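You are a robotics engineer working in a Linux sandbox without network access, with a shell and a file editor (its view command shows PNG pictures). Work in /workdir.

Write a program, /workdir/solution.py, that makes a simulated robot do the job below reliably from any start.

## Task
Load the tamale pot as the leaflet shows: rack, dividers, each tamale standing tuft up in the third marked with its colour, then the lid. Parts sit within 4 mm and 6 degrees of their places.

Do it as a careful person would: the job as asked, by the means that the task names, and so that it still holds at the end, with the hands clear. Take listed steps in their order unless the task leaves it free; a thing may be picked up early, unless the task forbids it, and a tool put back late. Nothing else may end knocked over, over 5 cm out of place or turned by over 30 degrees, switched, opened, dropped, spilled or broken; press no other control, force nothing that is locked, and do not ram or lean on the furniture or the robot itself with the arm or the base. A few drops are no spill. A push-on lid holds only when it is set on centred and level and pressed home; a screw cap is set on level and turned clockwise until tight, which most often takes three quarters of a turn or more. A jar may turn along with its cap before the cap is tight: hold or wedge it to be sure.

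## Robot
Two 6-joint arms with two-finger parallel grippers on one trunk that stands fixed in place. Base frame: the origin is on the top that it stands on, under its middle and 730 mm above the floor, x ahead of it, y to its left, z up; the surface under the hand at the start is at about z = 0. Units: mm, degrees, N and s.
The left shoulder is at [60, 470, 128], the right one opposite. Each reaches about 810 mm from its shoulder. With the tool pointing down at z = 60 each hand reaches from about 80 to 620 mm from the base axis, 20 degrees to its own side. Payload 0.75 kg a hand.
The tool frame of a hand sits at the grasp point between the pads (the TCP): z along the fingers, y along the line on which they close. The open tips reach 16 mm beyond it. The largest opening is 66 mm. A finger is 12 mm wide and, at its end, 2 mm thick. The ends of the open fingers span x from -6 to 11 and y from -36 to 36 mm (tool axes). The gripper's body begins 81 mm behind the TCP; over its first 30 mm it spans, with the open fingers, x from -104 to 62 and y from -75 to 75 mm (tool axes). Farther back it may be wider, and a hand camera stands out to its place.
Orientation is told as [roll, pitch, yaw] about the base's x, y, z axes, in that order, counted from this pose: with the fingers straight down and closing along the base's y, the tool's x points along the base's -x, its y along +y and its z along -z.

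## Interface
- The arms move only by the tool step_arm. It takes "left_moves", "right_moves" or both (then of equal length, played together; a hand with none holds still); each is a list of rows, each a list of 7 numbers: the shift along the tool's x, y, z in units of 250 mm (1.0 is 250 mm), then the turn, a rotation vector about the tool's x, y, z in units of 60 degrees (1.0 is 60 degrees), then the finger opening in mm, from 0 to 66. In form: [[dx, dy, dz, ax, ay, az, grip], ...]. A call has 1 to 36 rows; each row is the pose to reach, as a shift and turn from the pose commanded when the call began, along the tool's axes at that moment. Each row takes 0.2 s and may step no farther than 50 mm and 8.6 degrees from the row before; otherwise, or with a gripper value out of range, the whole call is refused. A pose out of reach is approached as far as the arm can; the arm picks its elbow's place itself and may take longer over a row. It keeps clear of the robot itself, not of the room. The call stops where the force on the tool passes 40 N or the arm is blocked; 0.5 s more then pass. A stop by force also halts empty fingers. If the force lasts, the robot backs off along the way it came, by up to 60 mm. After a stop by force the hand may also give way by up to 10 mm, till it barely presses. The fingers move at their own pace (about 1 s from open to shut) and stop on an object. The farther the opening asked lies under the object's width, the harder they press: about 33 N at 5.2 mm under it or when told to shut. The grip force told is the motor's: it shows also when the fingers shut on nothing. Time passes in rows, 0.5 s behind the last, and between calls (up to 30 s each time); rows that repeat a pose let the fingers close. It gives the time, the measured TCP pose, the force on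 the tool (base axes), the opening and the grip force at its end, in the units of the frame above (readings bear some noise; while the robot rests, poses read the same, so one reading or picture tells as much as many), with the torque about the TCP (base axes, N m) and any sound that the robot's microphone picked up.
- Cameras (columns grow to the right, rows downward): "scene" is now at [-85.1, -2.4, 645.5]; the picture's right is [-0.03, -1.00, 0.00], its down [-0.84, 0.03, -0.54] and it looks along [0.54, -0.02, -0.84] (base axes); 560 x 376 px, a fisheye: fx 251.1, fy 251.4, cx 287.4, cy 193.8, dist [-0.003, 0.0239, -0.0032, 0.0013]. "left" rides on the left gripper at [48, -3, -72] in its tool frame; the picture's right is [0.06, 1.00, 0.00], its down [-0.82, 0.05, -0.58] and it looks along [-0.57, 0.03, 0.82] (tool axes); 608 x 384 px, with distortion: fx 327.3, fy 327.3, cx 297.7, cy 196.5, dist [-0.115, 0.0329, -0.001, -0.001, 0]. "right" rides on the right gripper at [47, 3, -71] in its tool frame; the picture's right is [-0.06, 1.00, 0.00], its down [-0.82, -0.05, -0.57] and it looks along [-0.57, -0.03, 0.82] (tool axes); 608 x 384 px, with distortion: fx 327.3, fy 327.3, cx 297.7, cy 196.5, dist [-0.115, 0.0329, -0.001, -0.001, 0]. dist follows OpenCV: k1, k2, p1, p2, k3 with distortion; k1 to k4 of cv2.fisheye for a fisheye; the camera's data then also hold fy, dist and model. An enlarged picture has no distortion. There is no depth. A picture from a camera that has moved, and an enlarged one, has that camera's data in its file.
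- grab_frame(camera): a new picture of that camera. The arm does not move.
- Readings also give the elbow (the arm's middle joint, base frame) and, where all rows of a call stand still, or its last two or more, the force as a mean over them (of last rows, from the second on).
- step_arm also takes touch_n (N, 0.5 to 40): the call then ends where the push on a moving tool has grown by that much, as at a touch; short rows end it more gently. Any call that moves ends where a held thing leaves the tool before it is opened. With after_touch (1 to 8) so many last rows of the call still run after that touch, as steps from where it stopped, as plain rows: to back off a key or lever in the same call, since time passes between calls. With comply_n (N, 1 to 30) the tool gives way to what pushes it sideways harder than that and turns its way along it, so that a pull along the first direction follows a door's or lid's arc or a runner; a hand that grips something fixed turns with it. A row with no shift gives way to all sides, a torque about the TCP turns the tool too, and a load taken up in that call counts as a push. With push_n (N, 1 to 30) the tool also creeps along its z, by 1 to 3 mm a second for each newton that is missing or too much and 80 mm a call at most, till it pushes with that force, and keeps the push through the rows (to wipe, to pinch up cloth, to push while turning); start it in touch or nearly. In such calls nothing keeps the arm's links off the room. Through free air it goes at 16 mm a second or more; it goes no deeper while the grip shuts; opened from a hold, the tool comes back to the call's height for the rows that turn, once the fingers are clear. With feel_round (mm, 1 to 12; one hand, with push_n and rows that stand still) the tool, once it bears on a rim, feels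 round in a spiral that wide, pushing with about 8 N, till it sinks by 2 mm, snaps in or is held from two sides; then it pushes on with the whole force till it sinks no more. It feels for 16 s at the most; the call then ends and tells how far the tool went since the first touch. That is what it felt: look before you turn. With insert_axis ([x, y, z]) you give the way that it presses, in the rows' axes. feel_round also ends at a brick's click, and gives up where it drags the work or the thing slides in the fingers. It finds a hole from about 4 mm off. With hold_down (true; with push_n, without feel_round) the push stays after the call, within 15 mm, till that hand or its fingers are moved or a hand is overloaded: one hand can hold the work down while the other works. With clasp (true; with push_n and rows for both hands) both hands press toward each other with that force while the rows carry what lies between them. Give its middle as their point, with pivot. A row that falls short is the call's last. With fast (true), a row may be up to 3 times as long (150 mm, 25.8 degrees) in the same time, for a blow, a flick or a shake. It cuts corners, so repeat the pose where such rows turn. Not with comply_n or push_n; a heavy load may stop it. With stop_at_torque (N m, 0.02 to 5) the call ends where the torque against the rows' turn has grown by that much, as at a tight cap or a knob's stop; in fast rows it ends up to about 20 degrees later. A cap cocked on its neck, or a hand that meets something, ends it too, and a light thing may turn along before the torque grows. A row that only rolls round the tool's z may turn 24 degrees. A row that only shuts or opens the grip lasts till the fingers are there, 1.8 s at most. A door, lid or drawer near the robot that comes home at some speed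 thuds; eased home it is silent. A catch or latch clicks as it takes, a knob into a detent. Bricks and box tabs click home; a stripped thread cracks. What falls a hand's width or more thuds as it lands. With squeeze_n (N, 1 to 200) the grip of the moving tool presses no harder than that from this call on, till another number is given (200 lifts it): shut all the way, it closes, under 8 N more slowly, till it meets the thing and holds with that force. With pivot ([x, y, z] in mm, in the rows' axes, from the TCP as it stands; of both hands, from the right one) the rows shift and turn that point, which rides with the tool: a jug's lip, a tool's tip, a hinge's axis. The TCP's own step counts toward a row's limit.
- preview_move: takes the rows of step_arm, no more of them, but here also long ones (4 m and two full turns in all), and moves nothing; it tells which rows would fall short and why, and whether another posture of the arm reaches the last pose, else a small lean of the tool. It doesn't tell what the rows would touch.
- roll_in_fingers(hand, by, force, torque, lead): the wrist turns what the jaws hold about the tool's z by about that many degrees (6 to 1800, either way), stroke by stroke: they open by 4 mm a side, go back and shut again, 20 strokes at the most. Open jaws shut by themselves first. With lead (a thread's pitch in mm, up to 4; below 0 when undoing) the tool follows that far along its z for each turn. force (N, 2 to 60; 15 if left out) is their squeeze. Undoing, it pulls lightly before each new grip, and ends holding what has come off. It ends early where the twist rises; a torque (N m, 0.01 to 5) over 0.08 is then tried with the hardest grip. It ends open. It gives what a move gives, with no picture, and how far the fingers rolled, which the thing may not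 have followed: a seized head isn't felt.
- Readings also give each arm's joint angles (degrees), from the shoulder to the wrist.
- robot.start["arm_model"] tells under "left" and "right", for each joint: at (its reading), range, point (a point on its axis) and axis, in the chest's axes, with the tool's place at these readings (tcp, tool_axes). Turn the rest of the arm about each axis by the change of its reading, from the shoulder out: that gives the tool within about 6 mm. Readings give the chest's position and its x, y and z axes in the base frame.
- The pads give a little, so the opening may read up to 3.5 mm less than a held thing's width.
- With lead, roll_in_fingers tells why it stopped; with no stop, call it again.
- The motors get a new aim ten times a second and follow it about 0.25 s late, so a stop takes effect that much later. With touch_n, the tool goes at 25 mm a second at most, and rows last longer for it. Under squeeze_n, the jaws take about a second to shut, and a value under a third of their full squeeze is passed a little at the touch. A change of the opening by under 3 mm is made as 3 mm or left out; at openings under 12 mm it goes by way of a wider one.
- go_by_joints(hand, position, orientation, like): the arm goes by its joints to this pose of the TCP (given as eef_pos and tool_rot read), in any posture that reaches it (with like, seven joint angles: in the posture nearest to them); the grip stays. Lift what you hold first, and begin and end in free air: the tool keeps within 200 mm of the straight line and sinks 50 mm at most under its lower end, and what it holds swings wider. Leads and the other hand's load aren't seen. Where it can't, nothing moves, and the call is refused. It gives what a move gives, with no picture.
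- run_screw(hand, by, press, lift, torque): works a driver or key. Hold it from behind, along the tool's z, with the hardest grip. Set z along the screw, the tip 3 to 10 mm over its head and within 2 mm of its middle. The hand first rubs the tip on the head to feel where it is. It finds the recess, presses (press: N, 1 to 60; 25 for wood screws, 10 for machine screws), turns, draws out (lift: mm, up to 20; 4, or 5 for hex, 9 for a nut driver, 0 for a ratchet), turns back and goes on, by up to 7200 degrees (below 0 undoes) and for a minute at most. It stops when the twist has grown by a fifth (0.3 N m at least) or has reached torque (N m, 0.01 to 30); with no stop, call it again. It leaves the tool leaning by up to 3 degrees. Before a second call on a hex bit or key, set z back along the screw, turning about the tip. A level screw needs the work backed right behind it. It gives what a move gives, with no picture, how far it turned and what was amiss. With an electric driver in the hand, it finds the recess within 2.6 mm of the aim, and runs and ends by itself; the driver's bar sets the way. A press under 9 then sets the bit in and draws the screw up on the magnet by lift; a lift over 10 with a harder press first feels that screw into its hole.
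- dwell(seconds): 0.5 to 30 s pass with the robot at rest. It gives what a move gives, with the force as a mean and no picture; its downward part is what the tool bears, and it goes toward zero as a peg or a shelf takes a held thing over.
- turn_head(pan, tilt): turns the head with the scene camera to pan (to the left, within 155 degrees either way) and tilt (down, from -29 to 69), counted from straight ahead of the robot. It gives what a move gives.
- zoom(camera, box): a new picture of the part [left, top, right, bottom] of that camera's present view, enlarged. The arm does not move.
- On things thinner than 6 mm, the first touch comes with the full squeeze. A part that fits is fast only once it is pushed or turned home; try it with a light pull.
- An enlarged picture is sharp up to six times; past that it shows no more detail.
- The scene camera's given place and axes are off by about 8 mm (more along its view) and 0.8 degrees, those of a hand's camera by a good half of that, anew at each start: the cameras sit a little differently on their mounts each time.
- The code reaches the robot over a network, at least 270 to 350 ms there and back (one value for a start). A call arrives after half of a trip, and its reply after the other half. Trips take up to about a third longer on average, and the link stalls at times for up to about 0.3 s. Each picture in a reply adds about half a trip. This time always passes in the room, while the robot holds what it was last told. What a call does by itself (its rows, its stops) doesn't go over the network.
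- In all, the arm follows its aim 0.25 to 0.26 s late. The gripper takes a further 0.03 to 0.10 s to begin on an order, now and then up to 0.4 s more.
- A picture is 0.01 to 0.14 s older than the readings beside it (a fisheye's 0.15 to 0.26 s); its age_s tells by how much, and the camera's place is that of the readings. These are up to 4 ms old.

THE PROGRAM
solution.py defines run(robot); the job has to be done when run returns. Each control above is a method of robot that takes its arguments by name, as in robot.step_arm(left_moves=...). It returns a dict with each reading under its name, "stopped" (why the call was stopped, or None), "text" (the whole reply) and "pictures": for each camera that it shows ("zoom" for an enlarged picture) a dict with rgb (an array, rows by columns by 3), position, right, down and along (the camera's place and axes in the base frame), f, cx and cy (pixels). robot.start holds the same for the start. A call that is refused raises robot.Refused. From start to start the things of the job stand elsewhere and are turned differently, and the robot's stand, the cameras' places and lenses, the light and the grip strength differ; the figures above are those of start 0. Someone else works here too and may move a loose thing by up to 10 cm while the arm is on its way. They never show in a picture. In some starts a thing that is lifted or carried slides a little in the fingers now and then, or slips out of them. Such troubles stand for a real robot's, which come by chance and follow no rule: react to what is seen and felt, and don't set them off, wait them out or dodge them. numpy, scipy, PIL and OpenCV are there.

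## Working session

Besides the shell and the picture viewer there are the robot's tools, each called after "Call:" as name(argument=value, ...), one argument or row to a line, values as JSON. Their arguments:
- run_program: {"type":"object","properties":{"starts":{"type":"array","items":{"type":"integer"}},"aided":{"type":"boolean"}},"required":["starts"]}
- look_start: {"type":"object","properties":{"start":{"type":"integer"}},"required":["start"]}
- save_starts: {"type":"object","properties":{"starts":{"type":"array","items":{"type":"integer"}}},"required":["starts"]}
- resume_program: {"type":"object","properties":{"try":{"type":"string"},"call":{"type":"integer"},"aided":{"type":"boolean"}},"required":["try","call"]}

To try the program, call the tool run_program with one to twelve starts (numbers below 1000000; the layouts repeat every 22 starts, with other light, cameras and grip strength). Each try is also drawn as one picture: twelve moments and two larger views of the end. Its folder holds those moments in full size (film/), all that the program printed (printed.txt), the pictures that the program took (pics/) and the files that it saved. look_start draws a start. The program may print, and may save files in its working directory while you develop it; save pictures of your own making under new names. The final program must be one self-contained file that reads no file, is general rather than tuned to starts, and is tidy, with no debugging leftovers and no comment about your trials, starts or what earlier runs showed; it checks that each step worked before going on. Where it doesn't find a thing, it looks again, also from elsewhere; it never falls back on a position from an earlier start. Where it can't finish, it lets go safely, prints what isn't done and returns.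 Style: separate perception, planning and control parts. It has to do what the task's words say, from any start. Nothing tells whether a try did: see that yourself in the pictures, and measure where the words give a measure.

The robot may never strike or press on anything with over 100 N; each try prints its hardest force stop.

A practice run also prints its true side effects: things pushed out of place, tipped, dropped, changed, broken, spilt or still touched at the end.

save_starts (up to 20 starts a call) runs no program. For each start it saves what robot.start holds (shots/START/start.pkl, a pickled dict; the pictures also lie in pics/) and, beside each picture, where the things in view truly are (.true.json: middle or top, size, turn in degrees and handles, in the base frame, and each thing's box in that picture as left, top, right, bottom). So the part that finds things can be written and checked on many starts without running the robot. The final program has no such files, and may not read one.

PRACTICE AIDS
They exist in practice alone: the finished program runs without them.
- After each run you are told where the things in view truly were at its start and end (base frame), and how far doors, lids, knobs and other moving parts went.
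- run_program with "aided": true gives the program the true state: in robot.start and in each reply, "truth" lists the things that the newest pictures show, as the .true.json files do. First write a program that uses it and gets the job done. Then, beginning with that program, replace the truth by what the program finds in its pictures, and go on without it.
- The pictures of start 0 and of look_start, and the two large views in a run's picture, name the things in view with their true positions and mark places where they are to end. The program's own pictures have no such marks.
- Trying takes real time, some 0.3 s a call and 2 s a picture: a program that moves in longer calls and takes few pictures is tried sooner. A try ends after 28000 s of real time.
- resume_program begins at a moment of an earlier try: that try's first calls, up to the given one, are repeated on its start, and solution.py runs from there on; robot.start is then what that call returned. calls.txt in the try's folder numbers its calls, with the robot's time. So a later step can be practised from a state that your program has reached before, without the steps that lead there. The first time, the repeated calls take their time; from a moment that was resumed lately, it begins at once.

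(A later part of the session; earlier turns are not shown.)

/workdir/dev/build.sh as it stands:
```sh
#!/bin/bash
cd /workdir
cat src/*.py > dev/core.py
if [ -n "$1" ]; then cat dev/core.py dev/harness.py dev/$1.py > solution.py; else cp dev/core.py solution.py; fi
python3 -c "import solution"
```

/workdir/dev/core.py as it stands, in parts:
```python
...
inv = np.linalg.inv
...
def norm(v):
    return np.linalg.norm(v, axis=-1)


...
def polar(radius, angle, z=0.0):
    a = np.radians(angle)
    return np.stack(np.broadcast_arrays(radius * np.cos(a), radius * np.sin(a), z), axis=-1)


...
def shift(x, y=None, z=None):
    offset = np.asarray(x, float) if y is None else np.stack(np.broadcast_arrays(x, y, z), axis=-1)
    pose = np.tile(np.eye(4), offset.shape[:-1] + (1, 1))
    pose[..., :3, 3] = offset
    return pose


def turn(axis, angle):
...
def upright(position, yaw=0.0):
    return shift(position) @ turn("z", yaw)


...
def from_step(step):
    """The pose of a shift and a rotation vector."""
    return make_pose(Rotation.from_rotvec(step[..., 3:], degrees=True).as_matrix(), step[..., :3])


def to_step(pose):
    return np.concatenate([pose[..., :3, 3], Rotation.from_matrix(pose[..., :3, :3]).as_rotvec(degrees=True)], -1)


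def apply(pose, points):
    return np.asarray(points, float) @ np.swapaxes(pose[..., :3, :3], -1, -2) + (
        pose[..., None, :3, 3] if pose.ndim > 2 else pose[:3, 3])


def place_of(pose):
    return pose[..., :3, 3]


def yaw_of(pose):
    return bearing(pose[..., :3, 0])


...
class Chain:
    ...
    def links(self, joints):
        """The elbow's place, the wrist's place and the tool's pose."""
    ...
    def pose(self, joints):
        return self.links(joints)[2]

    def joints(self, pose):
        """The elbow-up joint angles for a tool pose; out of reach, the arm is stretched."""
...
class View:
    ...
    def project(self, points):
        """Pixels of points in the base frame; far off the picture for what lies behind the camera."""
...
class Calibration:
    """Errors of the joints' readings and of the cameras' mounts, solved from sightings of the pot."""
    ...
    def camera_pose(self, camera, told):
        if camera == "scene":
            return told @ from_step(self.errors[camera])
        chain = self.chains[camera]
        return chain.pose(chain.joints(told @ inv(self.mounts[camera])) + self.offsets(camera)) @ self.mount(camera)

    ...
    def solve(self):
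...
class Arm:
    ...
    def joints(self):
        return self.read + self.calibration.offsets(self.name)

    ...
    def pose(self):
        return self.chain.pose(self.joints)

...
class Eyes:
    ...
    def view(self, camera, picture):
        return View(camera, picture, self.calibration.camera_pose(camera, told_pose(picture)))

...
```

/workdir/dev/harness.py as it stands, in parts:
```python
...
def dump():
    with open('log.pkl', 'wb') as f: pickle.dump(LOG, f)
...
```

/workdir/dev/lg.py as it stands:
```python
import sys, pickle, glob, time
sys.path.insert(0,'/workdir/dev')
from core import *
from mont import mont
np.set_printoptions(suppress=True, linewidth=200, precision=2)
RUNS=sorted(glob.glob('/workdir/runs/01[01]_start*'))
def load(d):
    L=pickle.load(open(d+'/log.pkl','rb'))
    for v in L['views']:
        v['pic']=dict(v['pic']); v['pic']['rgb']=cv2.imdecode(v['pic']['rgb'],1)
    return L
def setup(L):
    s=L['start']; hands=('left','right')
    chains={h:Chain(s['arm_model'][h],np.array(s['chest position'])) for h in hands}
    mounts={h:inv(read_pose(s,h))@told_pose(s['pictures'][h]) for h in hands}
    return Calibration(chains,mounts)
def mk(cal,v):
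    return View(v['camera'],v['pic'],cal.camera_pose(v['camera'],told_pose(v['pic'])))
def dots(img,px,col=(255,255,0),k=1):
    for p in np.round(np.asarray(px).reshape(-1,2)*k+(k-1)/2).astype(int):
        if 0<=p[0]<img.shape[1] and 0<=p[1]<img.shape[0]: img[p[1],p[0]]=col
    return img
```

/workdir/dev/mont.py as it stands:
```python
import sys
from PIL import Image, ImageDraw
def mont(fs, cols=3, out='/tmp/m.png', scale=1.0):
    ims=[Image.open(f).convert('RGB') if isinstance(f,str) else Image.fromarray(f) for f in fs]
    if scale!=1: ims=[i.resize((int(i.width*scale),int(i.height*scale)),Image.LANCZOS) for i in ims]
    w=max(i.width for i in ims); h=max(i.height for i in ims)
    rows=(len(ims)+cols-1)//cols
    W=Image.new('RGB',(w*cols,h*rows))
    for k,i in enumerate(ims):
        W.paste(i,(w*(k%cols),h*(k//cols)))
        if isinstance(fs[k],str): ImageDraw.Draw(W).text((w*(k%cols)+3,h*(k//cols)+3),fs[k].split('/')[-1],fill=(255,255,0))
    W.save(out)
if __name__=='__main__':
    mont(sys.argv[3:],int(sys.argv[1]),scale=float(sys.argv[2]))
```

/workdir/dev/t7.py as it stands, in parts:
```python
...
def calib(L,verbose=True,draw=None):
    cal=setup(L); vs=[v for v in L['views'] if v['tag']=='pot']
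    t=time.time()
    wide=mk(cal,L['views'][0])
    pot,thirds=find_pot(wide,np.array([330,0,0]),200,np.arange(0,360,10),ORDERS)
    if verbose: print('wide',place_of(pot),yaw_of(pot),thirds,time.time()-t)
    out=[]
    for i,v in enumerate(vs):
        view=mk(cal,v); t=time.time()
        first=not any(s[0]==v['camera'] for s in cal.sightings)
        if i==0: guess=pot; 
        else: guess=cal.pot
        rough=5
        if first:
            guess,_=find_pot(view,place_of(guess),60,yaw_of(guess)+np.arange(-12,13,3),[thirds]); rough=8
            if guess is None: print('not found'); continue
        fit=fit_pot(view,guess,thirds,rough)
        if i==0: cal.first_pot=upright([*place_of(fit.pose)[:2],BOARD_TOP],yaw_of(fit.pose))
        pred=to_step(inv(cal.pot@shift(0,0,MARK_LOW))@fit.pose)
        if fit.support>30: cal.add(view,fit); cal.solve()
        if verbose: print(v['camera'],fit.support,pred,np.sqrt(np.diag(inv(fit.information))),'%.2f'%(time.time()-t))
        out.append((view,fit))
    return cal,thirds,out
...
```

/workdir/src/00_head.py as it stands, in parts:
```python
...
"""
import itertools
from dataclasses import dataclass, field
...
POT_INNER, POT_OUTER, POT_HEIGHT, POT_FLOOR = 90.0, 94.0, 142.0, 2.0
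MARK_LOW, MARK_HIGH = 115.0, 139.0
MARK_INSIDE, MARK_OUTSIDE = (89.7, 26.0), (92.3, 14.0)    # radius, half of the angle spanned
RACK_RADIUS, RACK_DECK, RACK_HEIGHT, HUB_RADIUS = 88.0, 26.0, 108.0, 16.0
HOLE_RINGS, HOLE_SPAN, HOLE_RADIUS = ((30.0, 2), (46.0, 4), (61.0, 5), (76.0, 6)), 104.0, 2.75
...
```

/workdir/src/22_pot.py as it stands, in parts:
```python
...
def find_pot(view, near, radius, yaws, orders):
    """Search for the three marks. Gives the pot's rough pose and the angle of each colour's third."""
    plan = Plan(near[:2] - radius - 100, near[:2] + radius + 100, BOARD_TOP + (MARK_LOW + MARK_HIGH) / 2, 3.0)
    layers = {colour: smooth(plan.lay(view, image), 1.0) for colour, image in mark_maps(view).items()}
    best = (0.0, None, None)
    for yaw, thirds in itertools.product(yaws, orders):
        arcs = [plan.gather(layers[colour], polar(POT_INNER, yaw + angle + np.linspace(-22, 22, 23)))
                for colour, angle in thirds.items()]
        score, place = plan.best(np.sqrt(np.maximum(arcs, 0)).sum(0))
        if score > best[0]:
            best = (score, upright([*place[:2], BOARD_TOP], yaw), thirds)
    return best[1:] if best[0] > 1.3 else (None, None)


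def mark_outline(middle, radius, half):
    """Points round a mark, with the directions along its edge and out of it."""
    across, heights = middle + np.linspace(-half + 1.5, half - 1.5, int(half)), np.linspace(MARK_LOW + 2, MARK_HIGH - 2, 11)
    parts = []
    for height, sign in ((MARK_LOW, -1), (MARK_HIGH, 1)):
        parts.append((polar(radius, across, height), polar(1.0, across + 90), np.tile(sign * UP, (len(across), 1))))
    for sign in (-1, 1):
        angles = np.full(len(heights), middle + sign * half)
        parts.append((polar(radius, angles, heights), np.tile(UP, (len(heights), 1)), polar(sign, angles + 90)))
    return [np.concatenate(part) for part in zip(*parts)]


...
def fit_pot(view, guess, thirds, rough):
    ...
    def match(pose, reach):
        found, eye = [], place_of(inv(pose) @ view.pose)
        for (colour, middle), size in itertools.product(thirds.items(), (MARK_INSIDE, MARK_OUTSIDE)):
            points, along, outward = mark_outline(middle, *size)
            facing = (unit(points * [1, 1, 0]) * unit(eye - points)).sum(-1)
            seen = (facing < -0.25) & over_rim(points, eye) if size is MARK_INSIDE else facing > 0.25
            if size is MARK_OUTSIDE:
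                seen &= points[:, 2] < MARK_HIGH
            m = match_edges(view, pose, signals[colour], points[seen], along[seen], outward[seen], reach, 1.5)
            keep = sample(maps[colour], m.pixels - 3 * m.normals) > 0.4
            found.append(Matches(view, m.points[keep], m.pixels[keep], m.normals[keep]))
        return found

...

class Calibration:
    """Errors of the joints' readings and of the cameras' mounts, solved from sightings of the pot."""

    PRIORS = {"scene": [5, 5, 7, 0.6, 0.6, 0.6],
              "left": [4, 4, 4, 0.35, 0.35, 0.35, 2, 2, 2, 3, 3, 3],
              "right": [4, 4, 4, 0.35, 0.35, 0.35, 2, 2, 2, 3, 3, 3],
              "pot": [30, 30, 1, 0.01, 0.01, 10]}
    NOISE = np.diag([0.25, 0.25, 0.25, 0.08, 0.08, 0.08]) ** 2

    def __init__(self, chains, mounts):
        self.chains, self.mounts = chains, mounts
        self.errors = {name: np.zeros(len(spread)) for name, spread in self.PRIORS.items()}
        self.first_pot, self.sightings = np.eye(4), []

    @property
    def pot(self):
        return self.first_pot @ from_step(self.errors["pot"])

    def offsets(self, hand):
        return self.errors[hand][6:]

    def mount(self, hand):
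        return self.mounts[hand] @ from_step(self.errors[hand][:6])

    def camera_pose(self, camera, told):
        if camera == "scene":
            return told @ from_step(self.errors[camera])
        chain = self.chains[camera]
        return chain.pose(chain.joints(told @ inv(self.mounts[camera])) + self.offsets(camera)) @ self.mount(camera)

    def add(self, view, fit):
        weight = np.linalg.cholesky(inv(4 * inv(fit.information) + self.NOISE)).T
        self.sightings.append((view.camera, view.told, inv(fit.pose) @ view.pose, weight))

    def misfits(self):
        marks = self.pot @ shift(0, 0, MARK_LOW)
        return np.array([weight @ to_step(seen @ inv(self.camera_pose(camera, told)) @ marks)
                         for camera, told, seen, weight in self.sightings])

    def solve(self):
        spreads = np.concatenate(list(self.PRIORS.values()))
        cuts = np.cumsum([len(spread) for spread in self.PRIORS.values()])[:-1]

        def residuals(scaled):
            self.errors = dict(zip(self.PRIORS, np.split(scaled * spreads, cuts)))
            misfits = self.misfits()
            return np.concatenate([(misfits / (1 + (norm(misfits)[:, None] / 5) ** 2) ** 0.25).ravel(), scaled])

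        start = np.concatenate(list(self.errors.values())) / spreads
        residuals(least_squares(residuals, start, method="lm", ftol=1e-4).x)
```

```bash
cd /workdir/dev && cat > t9.py <<'EOF'
from lg import *
D=pickle.load(open('/tmp/marks.pkl','rb'))
POT=upright([332,-2,9],0)
G0=np.array([89.7,26,115,139,92.3,14,107.5,133,0.0])
names=['scene','left','right']
def resid(cal,obs,G,x,extra):
    cal.errors.update(scene=x[:6],left=x[6:18],right=x[18:30]); out=[]
    for v,o in obs:
        g=G[:8].reshape(2,4)[o[:,0].astype(int)]
        P=polar(g[:,0],o[:,1]+o[:,2]*g[:,1],g[:,2]+o[:,3]*(g[:,3]-g[:,2]))
        v.pose=cal.camera_pose(v.camera,v.told)
        if extra and v.camera!='scene':
            k=0 if v.camera=='left' else 1
            v.pose=shift(x[30+3*k:33+3*k])@v.pose
        out.append(((v.project(apply(POT,P))-o[:,4:6])*o[:,6:8]).sum(1)+G[8])
    return np.concatenate(out)
def run(extra):
    sp=np.concatenate([Calibration.PRIORS[n] for n in names]+([[5]*6] if extra else []))
    X=[np.concatenate([c.errors[n] for n in names]+([[0]*6] if extra else [])) for c,o in D]; G=G0.copy()
    for it in range(6):
        A=np.zeros((9,9)); b=np.zeros(9); st=[]
        for (c,o),x in zip(D,X):
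            r=resid(c,o,G,x,extra)
            Jx=np.array([resid(c,o,G,x+1e-3*e,extra)-r for e in np.eye(len(x))]).T/1e-3
            Jg=np.array([resid(c,o,G+1e-3*e,x,extra)-r for e in np.eye(9)]).T/1e-3
            s=[10,3,1,.6,.5,.5][it]; w=1/(1+(r/s)**2)/1.0**2
            H=Jx.T*w@Jx+np.diag(1/sp**2); gx=Jx.T*w@r+x/sp**2; C=Jx.T*w@Jg
            A+=Jg.T*w@Jg-C.T@np.linalg.solve(H,C); b+=Jg.T*w@r-C.T@np.linalg.solve(H,gx); st.append((H,gx,C,r))
        dG=-np.linalg.solve(A+np.eye(9)*1e-2,b); G+=dG
        for x,(H,gx,C,r) in zip(X,st): x-=np.linalg.solve(H,gx+C@dG)
    print(G,np.sqrt(np.diag(inv(A))))
    for x,(H,gx,C,r) in zip(X,st): print('%.2f'%(1.48*np.median(abs(r))),x[6:])
    print('sd',np.std(X,0),'\nmean',np.mean(X,0)); print('post',np.sqrt(np.diag(inv(H))))
    return X,G
X,G=run(False); pickle.dump((X,G),open('/tmp/X.pkl','wb'))
run(True)
EOF
time python3 t9.py
```

```text
[ 89.58  25.9  114.83 138.42  92.37  13.95 104.28 132.73   0.04] [0.06 0.02 0.39 0.39 0.11 0.03 0.57 0.49 0.04]
0.33 [ 1.97 -1.89  2.3   0.3   0.1   0.07 -0.    0.11 -0.09  0.28  0.29 -0.82  2.44  1.27  2.65  0.75 -0.23 -0.15  1.2   0.48 -0.12 -4.51  0.08  1.71]
0.47 [  7.65  -1.52   2.94  -0.66   0.04  -0.08   0.78   0.28   0.15  -0.59  -1.52   2.55   1.24   1.51 -10.51   0.31  -0.24  -0.18   0.17  -0.01   0.13  -1.46   0.7   -0.1 ]
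0.23 [ 2.8  -2.62  3.37  0.05  0.3   0.2   0.08 -0.25  0.47 -1.15  0.2  -0.89  2.61  0.8  -1.88 -0.05 -0.   -0.04 -0.26 -0.61  0.79  0.43 -0.73 -0.96]
0.24 [ 1.19 -1.86 -5.99 -0.19 -0.15 -0.07 -0.77  0.1   0.21  1.21  0.48 -2.52  0.57  0.82 -0.72  0.22 -0.15 -0.13 -0.51 -0.17  0.06  1.98 -0.22 -0.95]
0.30 [ 5.79  2.55  5.8  -0.49  0.1   0.04  0.05 -0.35  0.45  0.81 -0.85 -0.65  4.05 -4.55 -2.24 -0.56  0.3   0.1   1.59  0.12  0.13 -3.32 -1.77 -4.41]
0.32 [-3.12 -0.6   1.12  0.48  0.16  0.12 -0.24  0.03  0.4  -1.24  1.34  1.05  1.56  1.7   1.72  0.07  0.5   0.37  0.26 -0.1   0.18 -0.89 -0.27  1.96]
0.46 [-6.13  3.44  6.52  0.2  -0.06  0.03 -1.48 -0.05 -0.1   0.89  2.85 -1.71 -1.79  6.88  6.02  0.4  -0.1  -0.04  2.28 -0.05  0.44 -5.31 -1.99  0.6 ]
0.49 [-4.97  3.46 -9.94  0.47  0.04  0.06  1.5   0.02  0.27 -4.09 -0.58  0.15  0.64  4.26 -4.68 -0.82  0.44  0.32  0.84 -0.1   0.26 -0.08 -2.31  0.66]
0.48 [ 0.09 -1.23 -9.06 -0.46 -0.1  -0.12 -0.22 -0.31  0.29  0.9  -0.8   2.71  3.9  -0.52 -4.26 -0.69  0.46  0.28  0.18 -0.58  0.5   1.52 -1.57 -1.  ]
0.45 [ 2.49  3.97 11.9   0.67  0.09 -0.07  1.44  0.56  0.1  -5.21  0.41  6.88 -0.42  7.11 -4.47  0.21 -0.34 -0.22  1.13 -0.25  0.24 -3.56 -0.43  0.57]
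0.44 [-0.02  1.79 10.39 -0.08 -0.43 -0.27 -0.21  0.17  0.12 -0.39  0.67 -1.68 -1.03 -0.22  6.74 -0.55  0.14  0.19 -0.92 -0.17  0.1   3.36 -0.32  5.2 ]
sd [3.14 2.82 7.45 0.39 0.44 0.44 4.02 2.42 6.97 0.42 0.18 0.12 0.84 0.25 0.19 2.01 1.14 2.59 1.82 3.19 4.85 0.49 0.3  0.21 0.91 0.29 0.24 2.7  0.92 2.26] 
mean [-1.07  0.52 -0.63 -0.08 -0.1   0.01  0.7   0.5   1.76  0.03  0.01 -0.01  0.08  0.03  0.21 -0.78  0.23  0.46  1.25  1.73 -1.06 -0.07  0.07  0.05  0.54 -0.13  0.25 -1.08 -0.8   0.3 ]
post [1.31 2.32 1.11 0.2  0.12 0.08 0.37 0.37 0.38 0.06 0.21 0.29 0.02 0.11 0.11 0.03 0.07 0.35 0.45 0.46 0.57 0.07 0.21 0.29 0.02 0.15 0.16 0.03 0.1  0.35]
[ 89.5   25.92 115.68 139.31  92.33  13.96 105.31 133.52  -0.01] [0.06 0.02 1.   1.   0.11 0.03 1.07 1.03 0.04]
0.20 [ 2.05 -1.7   1.96  0.28  0.07  0.05  0.18  0.1  -0.19  0.3   0.41 -0.68  0.95 -0.86  0.68  0.1  -0.03 -0.    1.13  0.17  0.16 -4.55  0.71  1.55  1.8   0.6  -0.22  2.16  6.07  0.11]
0.17 [  5.91   0.8    4.66  -0.07   0.38   0.19  -0.03   0.41  -0.25  -0.62  -1.79   1.94   0.63   0.62 -11.41   0.02  -0.13  -0.1    0.36  -0.03   0.27  -1.45   0.87   0.03  -9.33  -0.27  -1.18   2.75
   1.1    1.41]
0.19 [ 3.7  -2.22  0.1  -0.26  0.14  0.08  0.3  -0.1   0.   -1.17  0.91 -0.73  2.55  0.09 -1.47 -0.14  0.01 -0.03 -0.21 -0.63  0.98  0.43 -0.81 -0.92  3.31 -1.8  -2.69  0.64  0.1   2.38]
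0.18 [ 1.31 -1.23 -7.08 -0.22 -0.18 -0.1  -0.57  0.12 -0.07  1.23  0.76 -2.35  0.51  1.02  0.47  0.38 -0.14 -0.12 -0.47 -0.19  0.08  1.97 -0.4  -0.92  2.15  0.39 -1.71 -0.48 -1.46  1.17]
0.22 [ 5.25  3.7   6.99 -0.15  0.21  0.12 -0.15 -0.41  0.11  0.8  -0.87 -0.84  4.41 -4.52 -0.98 -0.42  0.22  0.04  1.15  0.14  0.21 -3.32 -2.   -4.75 -3.    1.15 -2.08 -4.38  0.92  1.96]
0.19 [-1.95 -2.03 -1.19 -0.05 -0.06 -0.05  0.31 -0.21  0.71 -1.23  1.73  1.43  1.54  1.38  1.3  -0.05  0.5   0.37  0.16 -0.11  0.19 -0.9  -0.18  1.89  7.09 -1.66  0.07 -0.41  1.26  0.7 ]
0.25 [-5.51  3.13  2.61 -0.33 -0.22 -0.1  -0.64 -0.03 -0.02  0.96  3.46 -1.08 -1.75  5.42  6.07  0.13 -0.15 -0.09  1.63 -0.17  0.78 -5.35 -2.01  0.1  10.36 -0.8  -0.21 -4.95  5.02  2.54]
0.21 [ -4.22   3.89 -13.22   0.18  -0.05  -0.     1.23   0.19   0.01  -4.17  -0.09  -0.04   1.54   6.86  -4.22  -0.32   0.27   0.18   0.35   0.26  -0.3   -0.11  -2.49   0.35  -1.17  -4.36  -1.32  -6.39
  -1.01  -1.1 ]
0.17 [ 0.07 -0.1  -7.69 -0.13 -0.12 -0.13  0.12 -0.44  0.15  0.91 -0.95  2.98  4.4   1.87 -2.07 -0.06  0.36  0.19 -0.26 -0.   -0.05  1.46 -1.94 -1.33  1.84  3.58 -1.26 -7.13 -2.83  1.97]
0.19 [ 3.64  3.84  7.47  0.09 -0.02 -0.15  0.72  0.62 -0.05 -5.35  0.98  6.25 -0.77  6.72 -6.1  -0.05 -0.27 -0.17  1.25 -0.12  0.14 -3.57 -0.12  0.66 -4.42 -8.16 -2.21  2.06  1.36  0.76]
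0.28 [ 0.11  2.22  9.17 -0.16 -0.43 -0.27 -0.47  0.17 -0.07 -0.41  0.92 -1.91 -0.88  1.11  9.62  0.    0.1   0.17 -0.93 -0.07 -0.29  3.29 -0.6   5.21 -1.67 -2.31 -1.3  -3.17 -4.01 -0.21]
sd [3.14 2.85 7.43 0.39 0.44 0.44 3.54 2.39 6.78 0.18 0.21 0.13 0.54 0.31 0.24 2.06 1.36 2.4  1.92 3.24 5.38 0.21 0.23 0.16 0.78 0.23 0.37 2.69 1.1  2.32 5.18 2.94 0.84 3.42 2.88 1.09] 
mean [-1.06  0.29 -0.76 -0.05 -0.1   0.01  0.94  0.94  0.34 -0.08 -0.03 -0.03  0.09  0.04  0.03 -0.8   0.5   0.45  1.19  1.79 -0.74 -0.04  0.07  0.04  0.38 -0.07  0.2  -1.1  -0.81  0.17  0.63 -1.24 -1.28
 -1.75  0.59  1.06]
post [1.31 2.35 1.11 0.2  0.12 0.08 0.37 0.61 0.7  0.07 0.21 0.29 0.14 0.11 0.21 0.03 0.15 0.37 0.4  0.75 0.87 0.07 0.21 0.29 0.2  0.13 0.24 0.03 0.17 0.38 1.28 0.77 1.48 1.8  1.09 1.68]
real	0m20.229s
user	0m33.797s
sys	0m0.092s
```

```bash
cd /workdir/dev && cat > t10.py <<'EOF'
from lg import *
import copy
D=pickle.load(open('/tmp/marks.pkl','rb'))
POT=upright([332,-2,9],0)
G=np.array([89.55,25.92,115.2,138.9,92.35,13.96,104.8,133.1,0.0])
SP=dict(mount=[4,4,7,.35,.35,.35],off=[1,1,1,3,3,3],base=[5,5,5],tilt=[1,1],links=[4,4,4],focal=[1.5],pp=[4,4],gain=[1,1,1,1,1,1],grav=[1,1],side=[3,3])
def resid(cal,obs,P):
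    out=[]
    for v,o,q,f0,c0 in obs:
        g=G[:8].reshape(2,4)[o[:,0].astype(int)]
        X=polar(g[:,0],o[:,1]+o[:,2]*g[:,1],g[:,2]+o[:,3]*(g[:,3]-g[:,2]))
        ch=copy.copy(cal.chains[v.camera]); qq=q+P['off']
        if 'links' in P: ch.upper+=P['links'][0]; ch.fore+=P['links'][1]; ch.tool+=P['links'][2]
        if 'gain' in P: qq=qq+P['gain']*q/100
        if 'grav' in P:
            e,w,t=ch.links(q); r=lambda p,a: norm((p-a)[:2])
            qq=qq+np.array([0,P['grav'][0]*(r(w,ch.shoulder)+.4*r(e,ch.shoulder))/600,P['grav'][1]*r(w,e)/300,0,0,0])
        T=ch.pose(qq)@cal.mounts[v.camera]@from_step(P['mount'])
        if 'base' in P: T=shift(P['base'])@T
        if 'tilt' in P: T=shift(ch.shoulder)@turn('x',P['tilt'][0])@turn('y',P['tilt'][1])@shift(-ch.shoulder)@T
        v.pose=T; v.focal=f0*(1+P['focal'][0]/100) if 'focal' in P else f0; v.centre=c0+P.get('pp',0)
        out.append(((v.project(apply(POT,X))-o[:,4:6])*o[:,6:8]).sum(1))
    return np.concatenate(out)
J=[]
for cal,obs in D:
    for h in ('left','right'):
        J.append((cal,h,[(v,o,cal.chains[h].joints(v.told@inv(cal.mounts[h])),v.focal.copy(),v.centre.copy()) for v,o in obs if v.camera==h]))
def run(keys):
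    keys=['mount','off']+keys
    sp=np.concatenate([SP[k] for k in keys]); cuts=np.cumsum([len(SP[k]) for k in keys])[:-1]
    un=lambda x: dict(zip(keys,np.split(x,cuts)))
    X=[];S=[]
    for cal,h,obs in J:
        x=np.zeros(len(sp)); x[:12]=cal.errors[h]
        for s in [10,3,1,.6,.4,.4]:
            r=resid(cal,obs,un(x)); Jx=np.array([resid(cal,obs,un(x+1e-3*e))-r for e in np.eye(len(x))]).T/1e-3
            w=1/(1+(r/s)**2)/.5**2
            x-=np.linalg.solve(Jx.T*w@Jx+np.diag(1/sp**2),Jx.T*w@r+x/sp**2)
        X.append(x); S.append(1.48*np.median(abs(r)))
    print(keys[2:],'%.3f'%np.mean(S),'max %.3f'%np.max(S),'\n  sd',np.std(X,0),'\n  mean',np.mean(X,0)[12:]); return np.array(X)
for k in [[],['base'],['tilt'],['links'],['focal'],['pp'],['gain'],['grav'],['base','tilt'],['base','focal'],['base','links'],['base','tilt','focal','pp','links','gain']]: run(k)
EOF
time OMP_NUM_THREADS=1 python3 t10.py
```

```text
[] 0.466 max 0.968 
  sd [3.15 2.98 6.32 0.49 0.26 0.18 0.91 0.27 0.21 2.38 1.15 2.44] 
  mean []
['base'] 0.212 max 0.388 
  sd [2.84 3.03 6.43 0.2  0.23 0.15 0.65 0.28 0.35 2.4  1.4  2.37 4.88 3.19 1.75] 
  mean [-0.7  -0.29 -0.63]
['tilt'] 0.441 max 0.870 
  sd [3.36 2.94 6.26 0.45 0.28 0.21 0.9  0.8  0.34 2.38 1.26 2.44 0.74 0.78] 
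  mean [0.32 0.38]
['links'] 0.232 max 0.445 
  sd [2.93 2.53 5.44 0.21 0.24 0.16 0.91 0.27 0.29 2.38 1.37 2.43 1.71 2.12 1.66] 
  mean [ 0.27  0.25 -0.45]
['focal'] 0.445 max 0.842 
  sd [3.09 2.94 6.93 0.43 0.25 0.18 0.91 0.24 0.23 2.39 1.1  2.44 0.8 ] 
  mean [-0.06]
['pp'] 0.454 max 0.862 
  sd [3.24 3.03 6.24 0.34 0.26 0.19 0.91 0.31 0.23 2.38 1.17 2.41 1.38 3.94] 
  mean [-0.24  0.84]
['gain'] 0.223 max 0.435 
  sd [2.95 2.97 6.34 0.22 0.24 0.16 1.05 0.92 0.85 2.39 1.46 2.43 0.74 0.62 0.2  0.28 0.27 0.11] 
  mean [-0.12 -0.04  0.02 -0.09 -0.03  0.  ]
['grav'] 0.278 max 0.549 
  sd [3.02 2.95 6.33 0.24 0.23 0.16 0.91 1.08 3.49 2.38 1.58 2.41 0.56 2.71] 
  mean [-0.06  0.28]
['base', 'tilt'] 0.201 max 0.395 
  sd [2.87 3.02 6.39 0.2  0.24 0.16 0.77 0.4  0.34 2.39 1.4  2.35 4.76 2.93 1.73 0.33 0.34] 
  mean [-0.71 -0.16 -0.55  0.07  0.11]
['base', 'focal'] 0.210 max 0.365 
  sd [2.85 3.01 6.62 0.2  0.23 0.15 0.65 0.28 0.34 2.4  1.39 2.37 4.84 3.18 1.74 0.22] 
  mean [-0.69 -0.29 -0.59 -0.03]
['base', 'links'] 0.207 max 0.388 
  sd [2.85 2.41 5.74 0.21 0.23 0.16 0.65 0.29 0.36 2.41 1.44 2.37 4.66 3.3  1.82 0.76 0.93 1.71] 
  mean [-0.71 -0.08 -0.59  0.05  0.07 -0.59]
['base', 'tilt', 'focal', 'pp', 'links', 'gain'] 0.174 max 0.349 
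  sd [2.9  2.57 5.43 0.23 0.23 0.16 0.7  0.53 0.72 2.39 1.48 2.33 4.75 3.05 1.67 0.36 0.28 0.33 0.35 1.1  1.21 1.38 1.64 0.4  0.28 0.27 0.27 0.24 0.07] 
  mean [-0.51 -0.99 -0.49  0.02  0.1  -0.05 -0.55 -0.24 -0.22 -0.51 -0.65  0.02  0.05  0.08 -0.03  0.08  0.01]
real	0m38.347s
user	0m38.202s
sys	0m0.048s
```

```bash
cd /workdir && ls -l --time-style=full-iso runs/01*/log.pkl | awk '{print $7,$9}' | sort && cd dev && python3 - <<'EOF'
from lg import *
L=load(RUNS[5]); print(L['start']['arm_model']['right']['range'])
mont([v['pic']['rgb'] for v in L['views'] if v['tag'] in('wide','tile')],3,scale=0.9)
EOF
```

```text
19:04:08.003547204 runs/010_start1/log.pkl
19:07:39.907556142 runs/011_start16/log.pkl
19:07:44.651556342 runs/011_start11/log.pkl
19:07:45.007556357 runs/011_start0/log.pkl
19:07:49.443556544 runs/011_start9/log.pkl
19:08:08.615557352 runs/011_start21/log.pkl
19:08:14.215557589 runs/011_start15/log.pkl
19:08:14.735557611 runs/011_start7/log.pkl
19:08:15.039557623 runs/011_start19/log.pkl
19:08:32.347558353 runs/011_start13/log.pkl
19:08:42.539558783 runs/011_start4/log.pkl
[[-175.0, 175.0], [-104.0, 70.0], [0.0, 0.0], [2.0, 178.0], [-175.0, 175.0], [-105.0, 126.0], [-175.0, 175.0]]
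```

View /tmp/m.png

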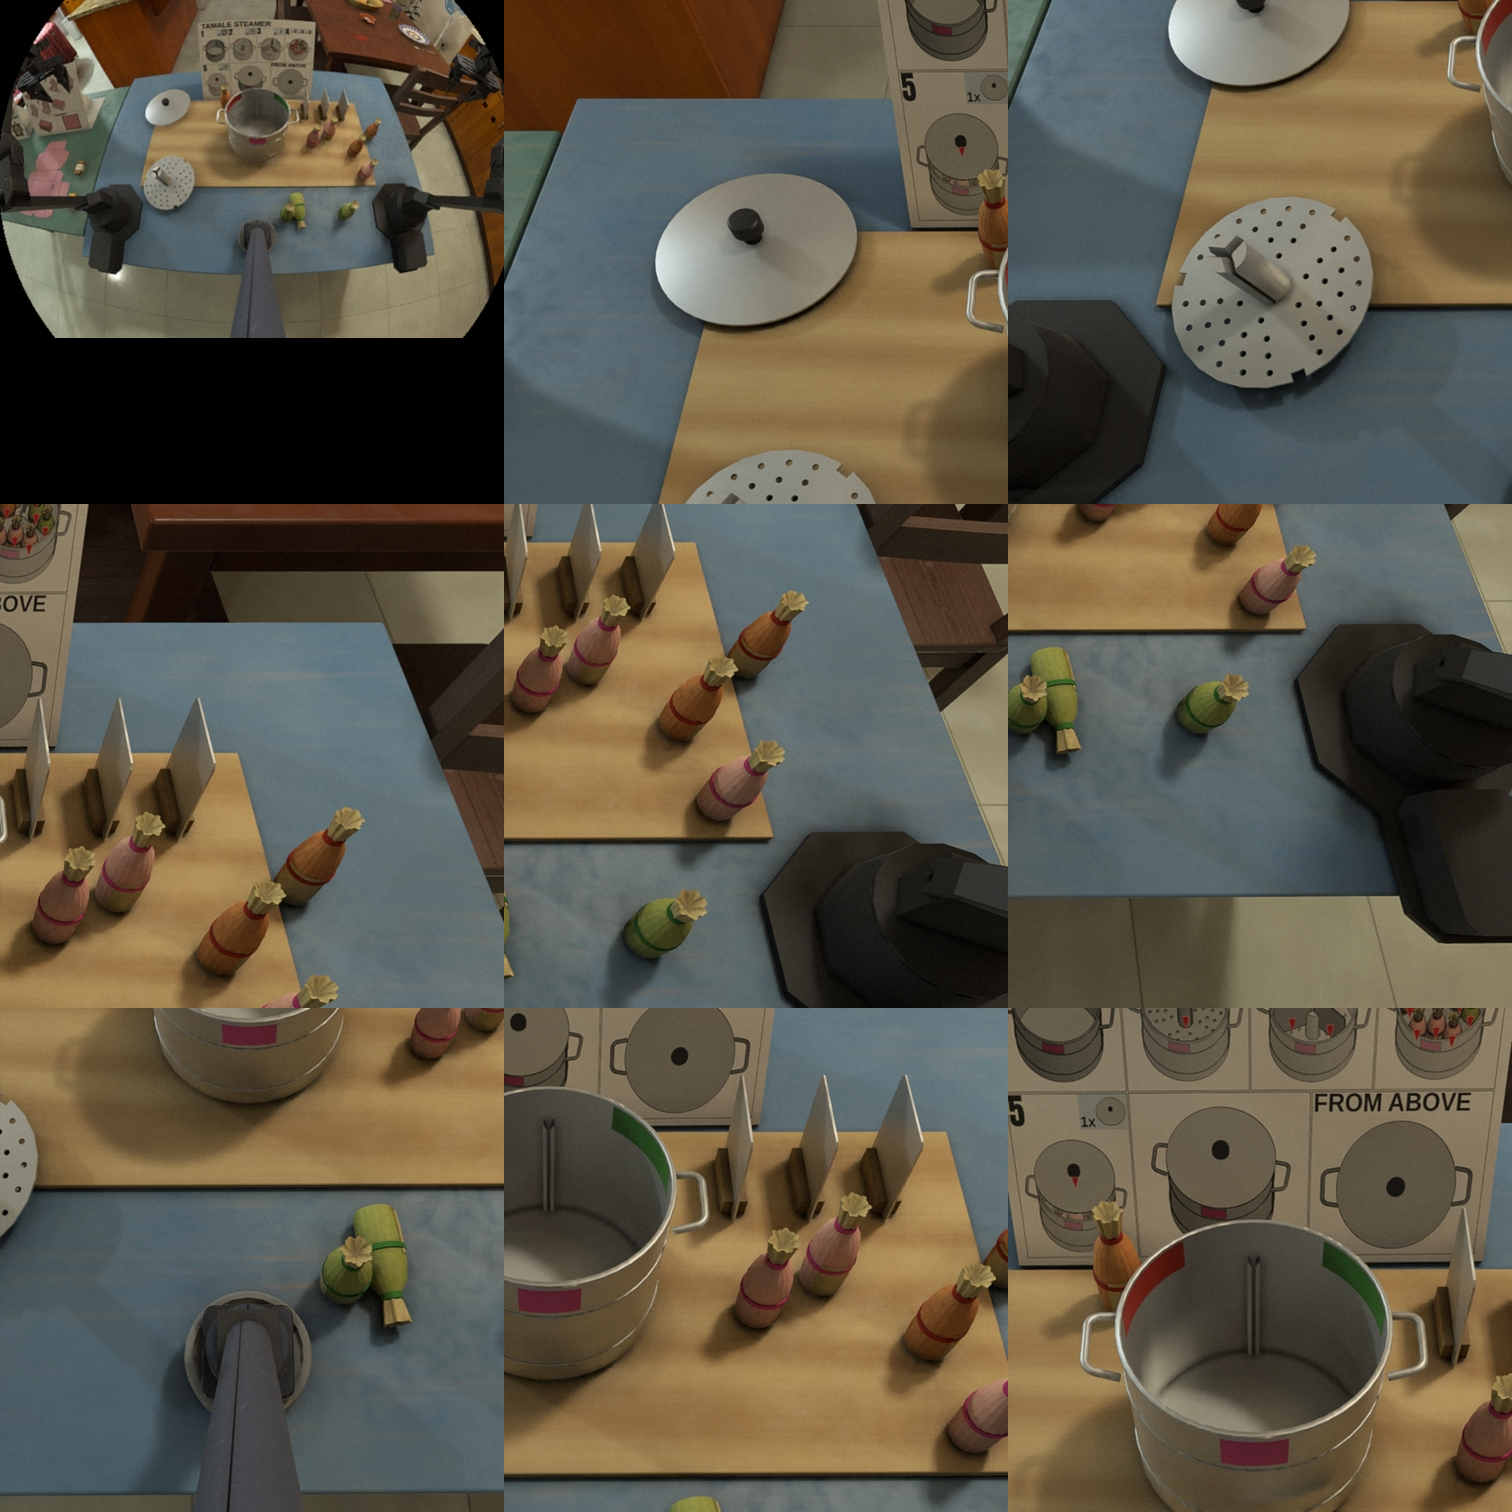

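```bash
cd /workdir/dev && python3 - <<'EOF'
from lg import *
L=load(RUNS[4])
mont([v['pic']['rgb'] for v in L['views'] if v['tag'] in('misc',)],3,scale=0.85)
EOF
```

```text
(no output)
```

View /tmp/m.png

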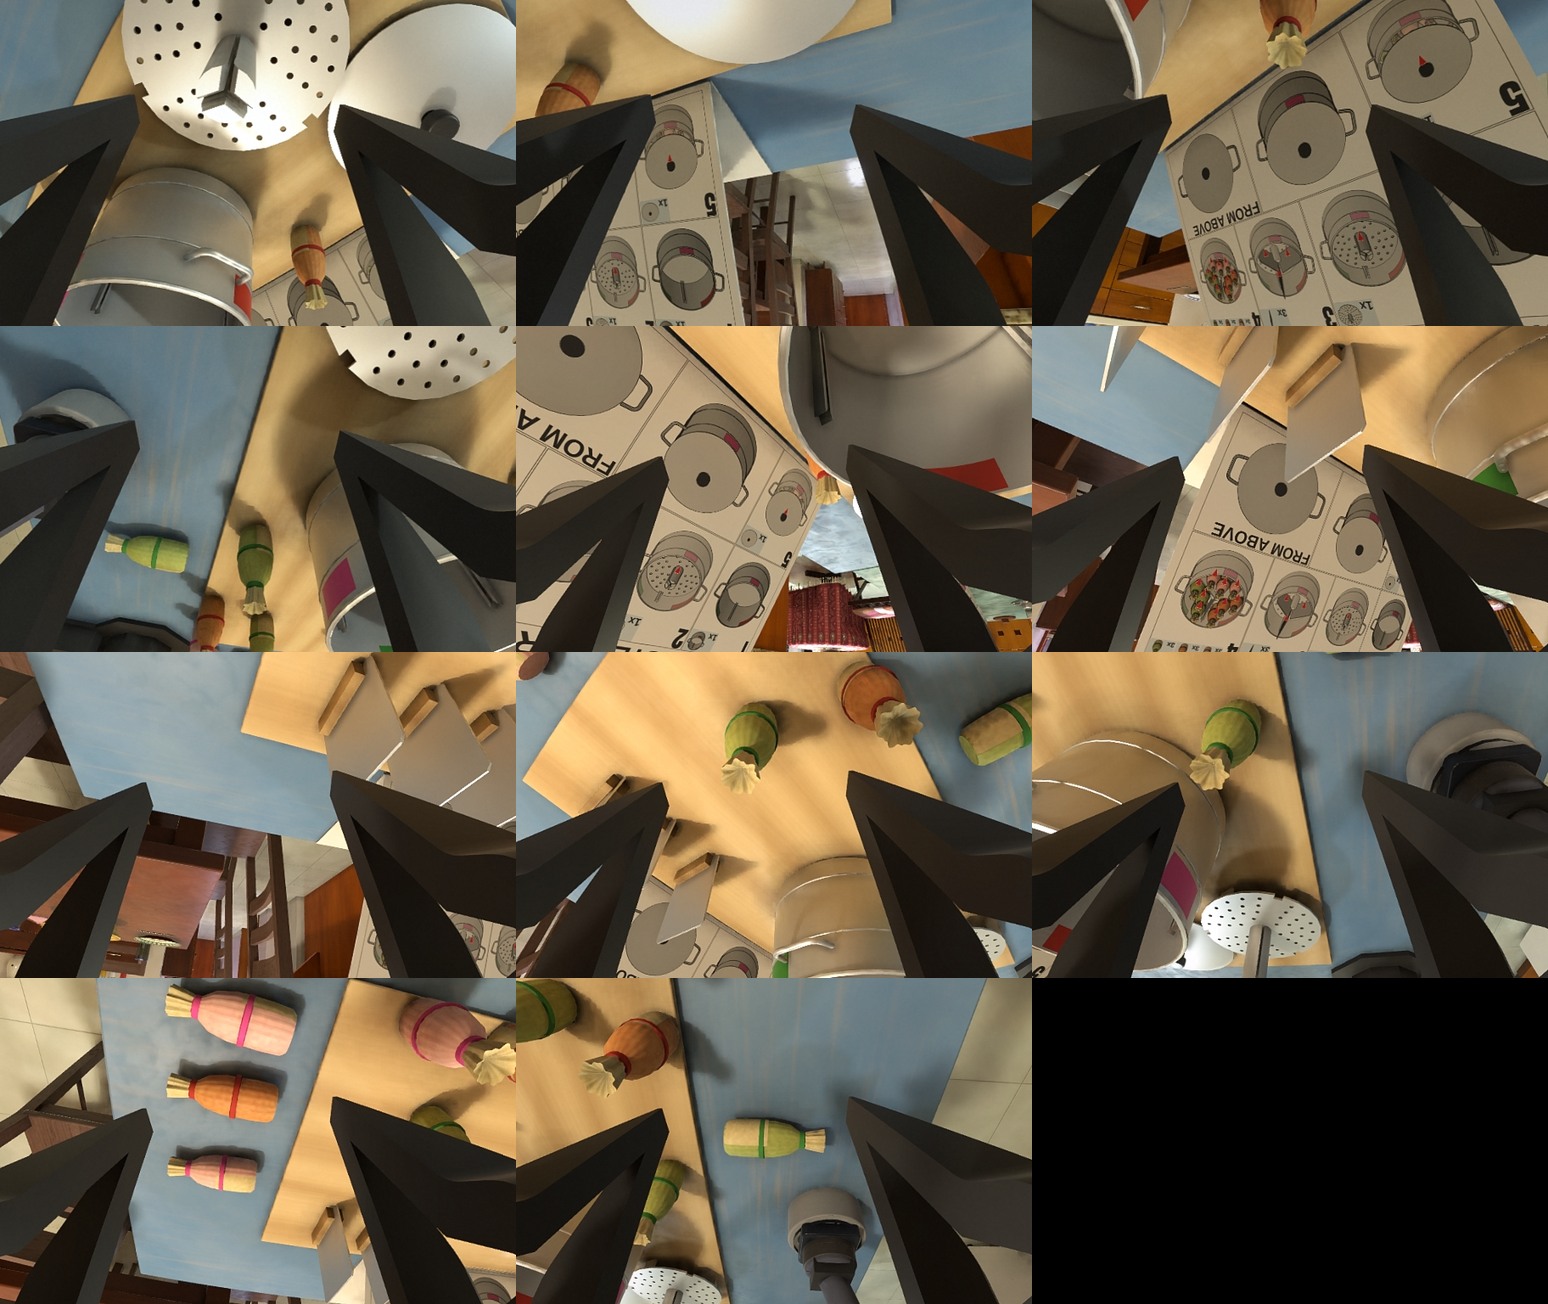

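```bash
cd /workdir && python3 - <<'EOF'
import re
p='src/00_head.py'; s=open(p).read()
s=s.replace('''MARK_LOW, MARK_HIGH = 115.0, 139.0
MARK_INSIDE, MARK_OUTSIDE = (89.7, 26.0), (92.3, 14.0)    # radius, half of the angle spanned
''','''MARK_INSIDE, MARK_OUTSIDE = (89.55, 25.9, 115.2, 138.8), (92.35, 14.0, 104.8, 133.0)    # radius, half angle, from, to
MARK_LEVEL = 127.0
''')
open(p,'w').write(s)
p='src/22_pot.py'; s=open(p).read()
s=s.replace("BOARD_TOP + (MARK_LOW + MARK_HIGH) / 2","BOARD_TOP + MARK_LEVEL")
s=s.replace("def mark_outline(middle, radius, half):","def mark_outline(middle, radius, half, low, high):")
s=s.replace("np.linspace(MARK_LOW + 2, MARK_HIGH - 2, 11)","np.linspace(low + 2, high - 2, 11)").replace("((MARK_LOW, -1), (MARK_HIGH, 1))","((low, -1), (high, 1))")
s=s.replace("""            if size is MARK_OUTSIDE:
                seen &= points[:, 2] < MARK_HIGH
""","")
s=s.replace("MARK_LOW","MARK_LEVEL")
i=s.index("class Calibration")
s=s[:i]+'''class Calibration:
    """Errors of the arms' readings and of the cameras' mounts, solved from sightings of the pot."""

    # How large the errors usually are. For an arm: its camera's mount, its joints, its shoulder's place.
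    ARM_SPREAD = [3.5, 3.5, 6.5, 0.3, 0.3, 0.3, 1.0, 0.6, 0.6, 3, 2, 3, 3.5, 3.5, 1.5]
    SPREADS = {"scene": [5, 5, 9, 0.5, 0.5, 0.5], "left": ARM_SPREAD, "right": ARM_SPREAD,
               "pot": [30, 30, 0.3, 0.01, 0.01, 10]}
    NOISE = np.diag([0.2, 0.2, 0.2, 0.06, 0.06, 0.06]) ** 2

    def __init__(self, chains, mounts):
        self.chains, self.mounts = chains, mounts
        self.errors = {name: np.zeros(len(spread)) for name, spread in self.SPREADS.items()}
        self.first_pot, self.sightings = np.eye(4), []

    @property
    def pot(self):
        return self.first_pot @ from_step(self.errors["pot"])

    def mount(self, hand):
        return self.mounts[hand] @ from_step(self.errors[hand][:6])

    def offsets(self, hand):
        return self.errors[hand][6:12]

    def true_chain(self, hand):
        chain = copy.copy(self.chains[hand])
        chain.shoulder = chain.shoulder + self.errors[hand][12:]
        return chain

    def camera_pose(self, camera, told):
        if camera == "scene":
            return told @ from_step(self.errors[camera])
        read = self.chains[camera].joints(told @ inv(self.mounts[camera]))
        return self.true_chain(camera).pose(read + self.offsets(camera)) @ self.mount(camera)

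    def add(self, view, fit):
        weight = np.linalg.cholesky(inv(2 * inv(fit.information) + self.NOISE)).T
        self.sightings.append((view.camera, view.told, inv(fit.pose) @ view.pose, weight))

    def misfits(self):
        marks, misfits = self.pot @ shift(0, 0, MARK_LEVEL), []
        for camera, group in itertools.groupby(self.sightings, key=lambda sighting: sighting[0]):
            _, told, seen, weight = map(np.array, zip(*group))
            misfits.append((weight @ to_step(seen @ inv(self.camera_pose(camera, told)) @ marks)[..., None])[..., 0])
        return np.concatenate(misfits)

    def solve(self):
        spreads = np.concatenate(list(self.SPREADS.values()))
        cuts = np.cumsum([len(spread) for spread in self.SPREADS.values()])[:-1]

        def residuals(scaled):
            self.errors = dict(zip(self.SPREADS, np.split(scaled * spreads, cuts)))
            misfits = self.misfits()
            return np.concatenate([(misfits / (1 + (norm(misfits)[:, None] / 5) ** 2) ** 0.25).ravel(), scaled])

        start = np.concatenate(list(self.errors.values())) / spreads
        residuals(least_squares(residuals, start, method="lm", ftol=1e-4).x)


'''
open(p,'w').write(s)
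p='src/00_head.py'; s=open(p).read(); s=s.replace("import itertools","import copy\nimport itertools"); open(p,'w').write(s)
EOF
dev/build.sh e5; cd dev; sed -i 's/MARK_LOW/MARK_LEVEL/g' t7.py
cat > mkcal.py <<'EOF'
from t7 import *
C={}
for d in RUNS:
    L=load(d); cal,thirds,out=calib(L,False); C[d]=cal
    print(d[-8:],place_of(cal.pot),'%.2f'%yaw_of(cal.pot),min(f.support for v,f in out),'%.1f'%norm(cal.misfits()).max(),cal.errors['scene'],cal.errors['left'][12:],cal.errors['right'][12:])
pickle.dump(C,open('/workdir/dev/cals.pkl','wb'))
EOF
export OMP_NUM_THREADS=1; time python3 mkcal.py
```

```text
0_start1 [329.68  -5.7    9.03] -0.09 93 1.6 [ 0.2   0.15  4.13  0.55 -0.57  0.44] [ 0.08 -2.75 -0.43] [-0.37  2.78 -0.18]
1_start0 [336.77  -4.24   9.  ] -0.22 87 1.5 [ -2.2   -1.12 -13.62  -0.05   0.43   1.13] [-3.68 -1.87 -0.79] [4.16 0.87 0.3 ]
_start11 [329.03   0.27   9.02] 0.11 100 1.3 [  3.68  -2.97 -12.18  -0.09   0.05  -0.03] [-0.1   0.46 -1.18] [-0.35  1.4   0.28]
_start13 [332.15  -1.82   9.04] -0.07 90 1.6 [-2.44  7.62 11.61  0.04 -0.33 -0.06] [ 1.9   0.53 -0.66] [ 0.71 -1.81  0.18]
_start15 [336.74  -2.72   9.03] 0.11 92 1.6 [ 3.34  1.57  1.66  0.1  -0.27  0.03] [ 1.69  0.47 -0.9 ] [-1.11  1.18  0.15]
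_start16 [329.16   0.32   9.02] 0.32 93 1.2 [ 0.73  5.52 -2.72 -0.94  0.19 -0.02] [ 1.75 -0.83 -0.44] [1.05 1.23 0.1 ]
_start19 [329.17  -2.42   8.98] 0.65 96 2.2 [-1.15  1.32 -6.96  0.26 -0.14 -0.51] [ 4.43 -2.76 -0.2 ] [-3.36  2.14  0.53]
_start21 [335.93   1.04   9.01] 0.33 95 1.4 [-4.4  -4.99  2.45 -0.25 -0.17 -0.33] [-0.67 -3.43 -0.39] [-1.73  1.17  0.08]
1_start4 [334.08  -2.53   9.01] 0.17 96 1.8 [-2.21 -1.49  7.61 -0.51 -0.84 -0.89] [ 2.74  2.62 -0.92] [-3.91 -3.89  0.68]
1_start7 [334.48   0.24   9.02] -0.21 83 1.8 [-0.98  2.43  4.62  0.17  0.81  0.09] [-0.99 -5.49 -0.96] [1.73 5.12 0.57]
1_start9 [332.25  -0.66   9.03] -0.06 100 2.0 [-6.14 -2.4  -7.58  0.41 -0.38 -0.58] [ 0.89  0.54 -0.48] [-1.48 -3.71 -0.46]
real	0m47.169s
user	0m46.659s
sys	0m0.290s
```

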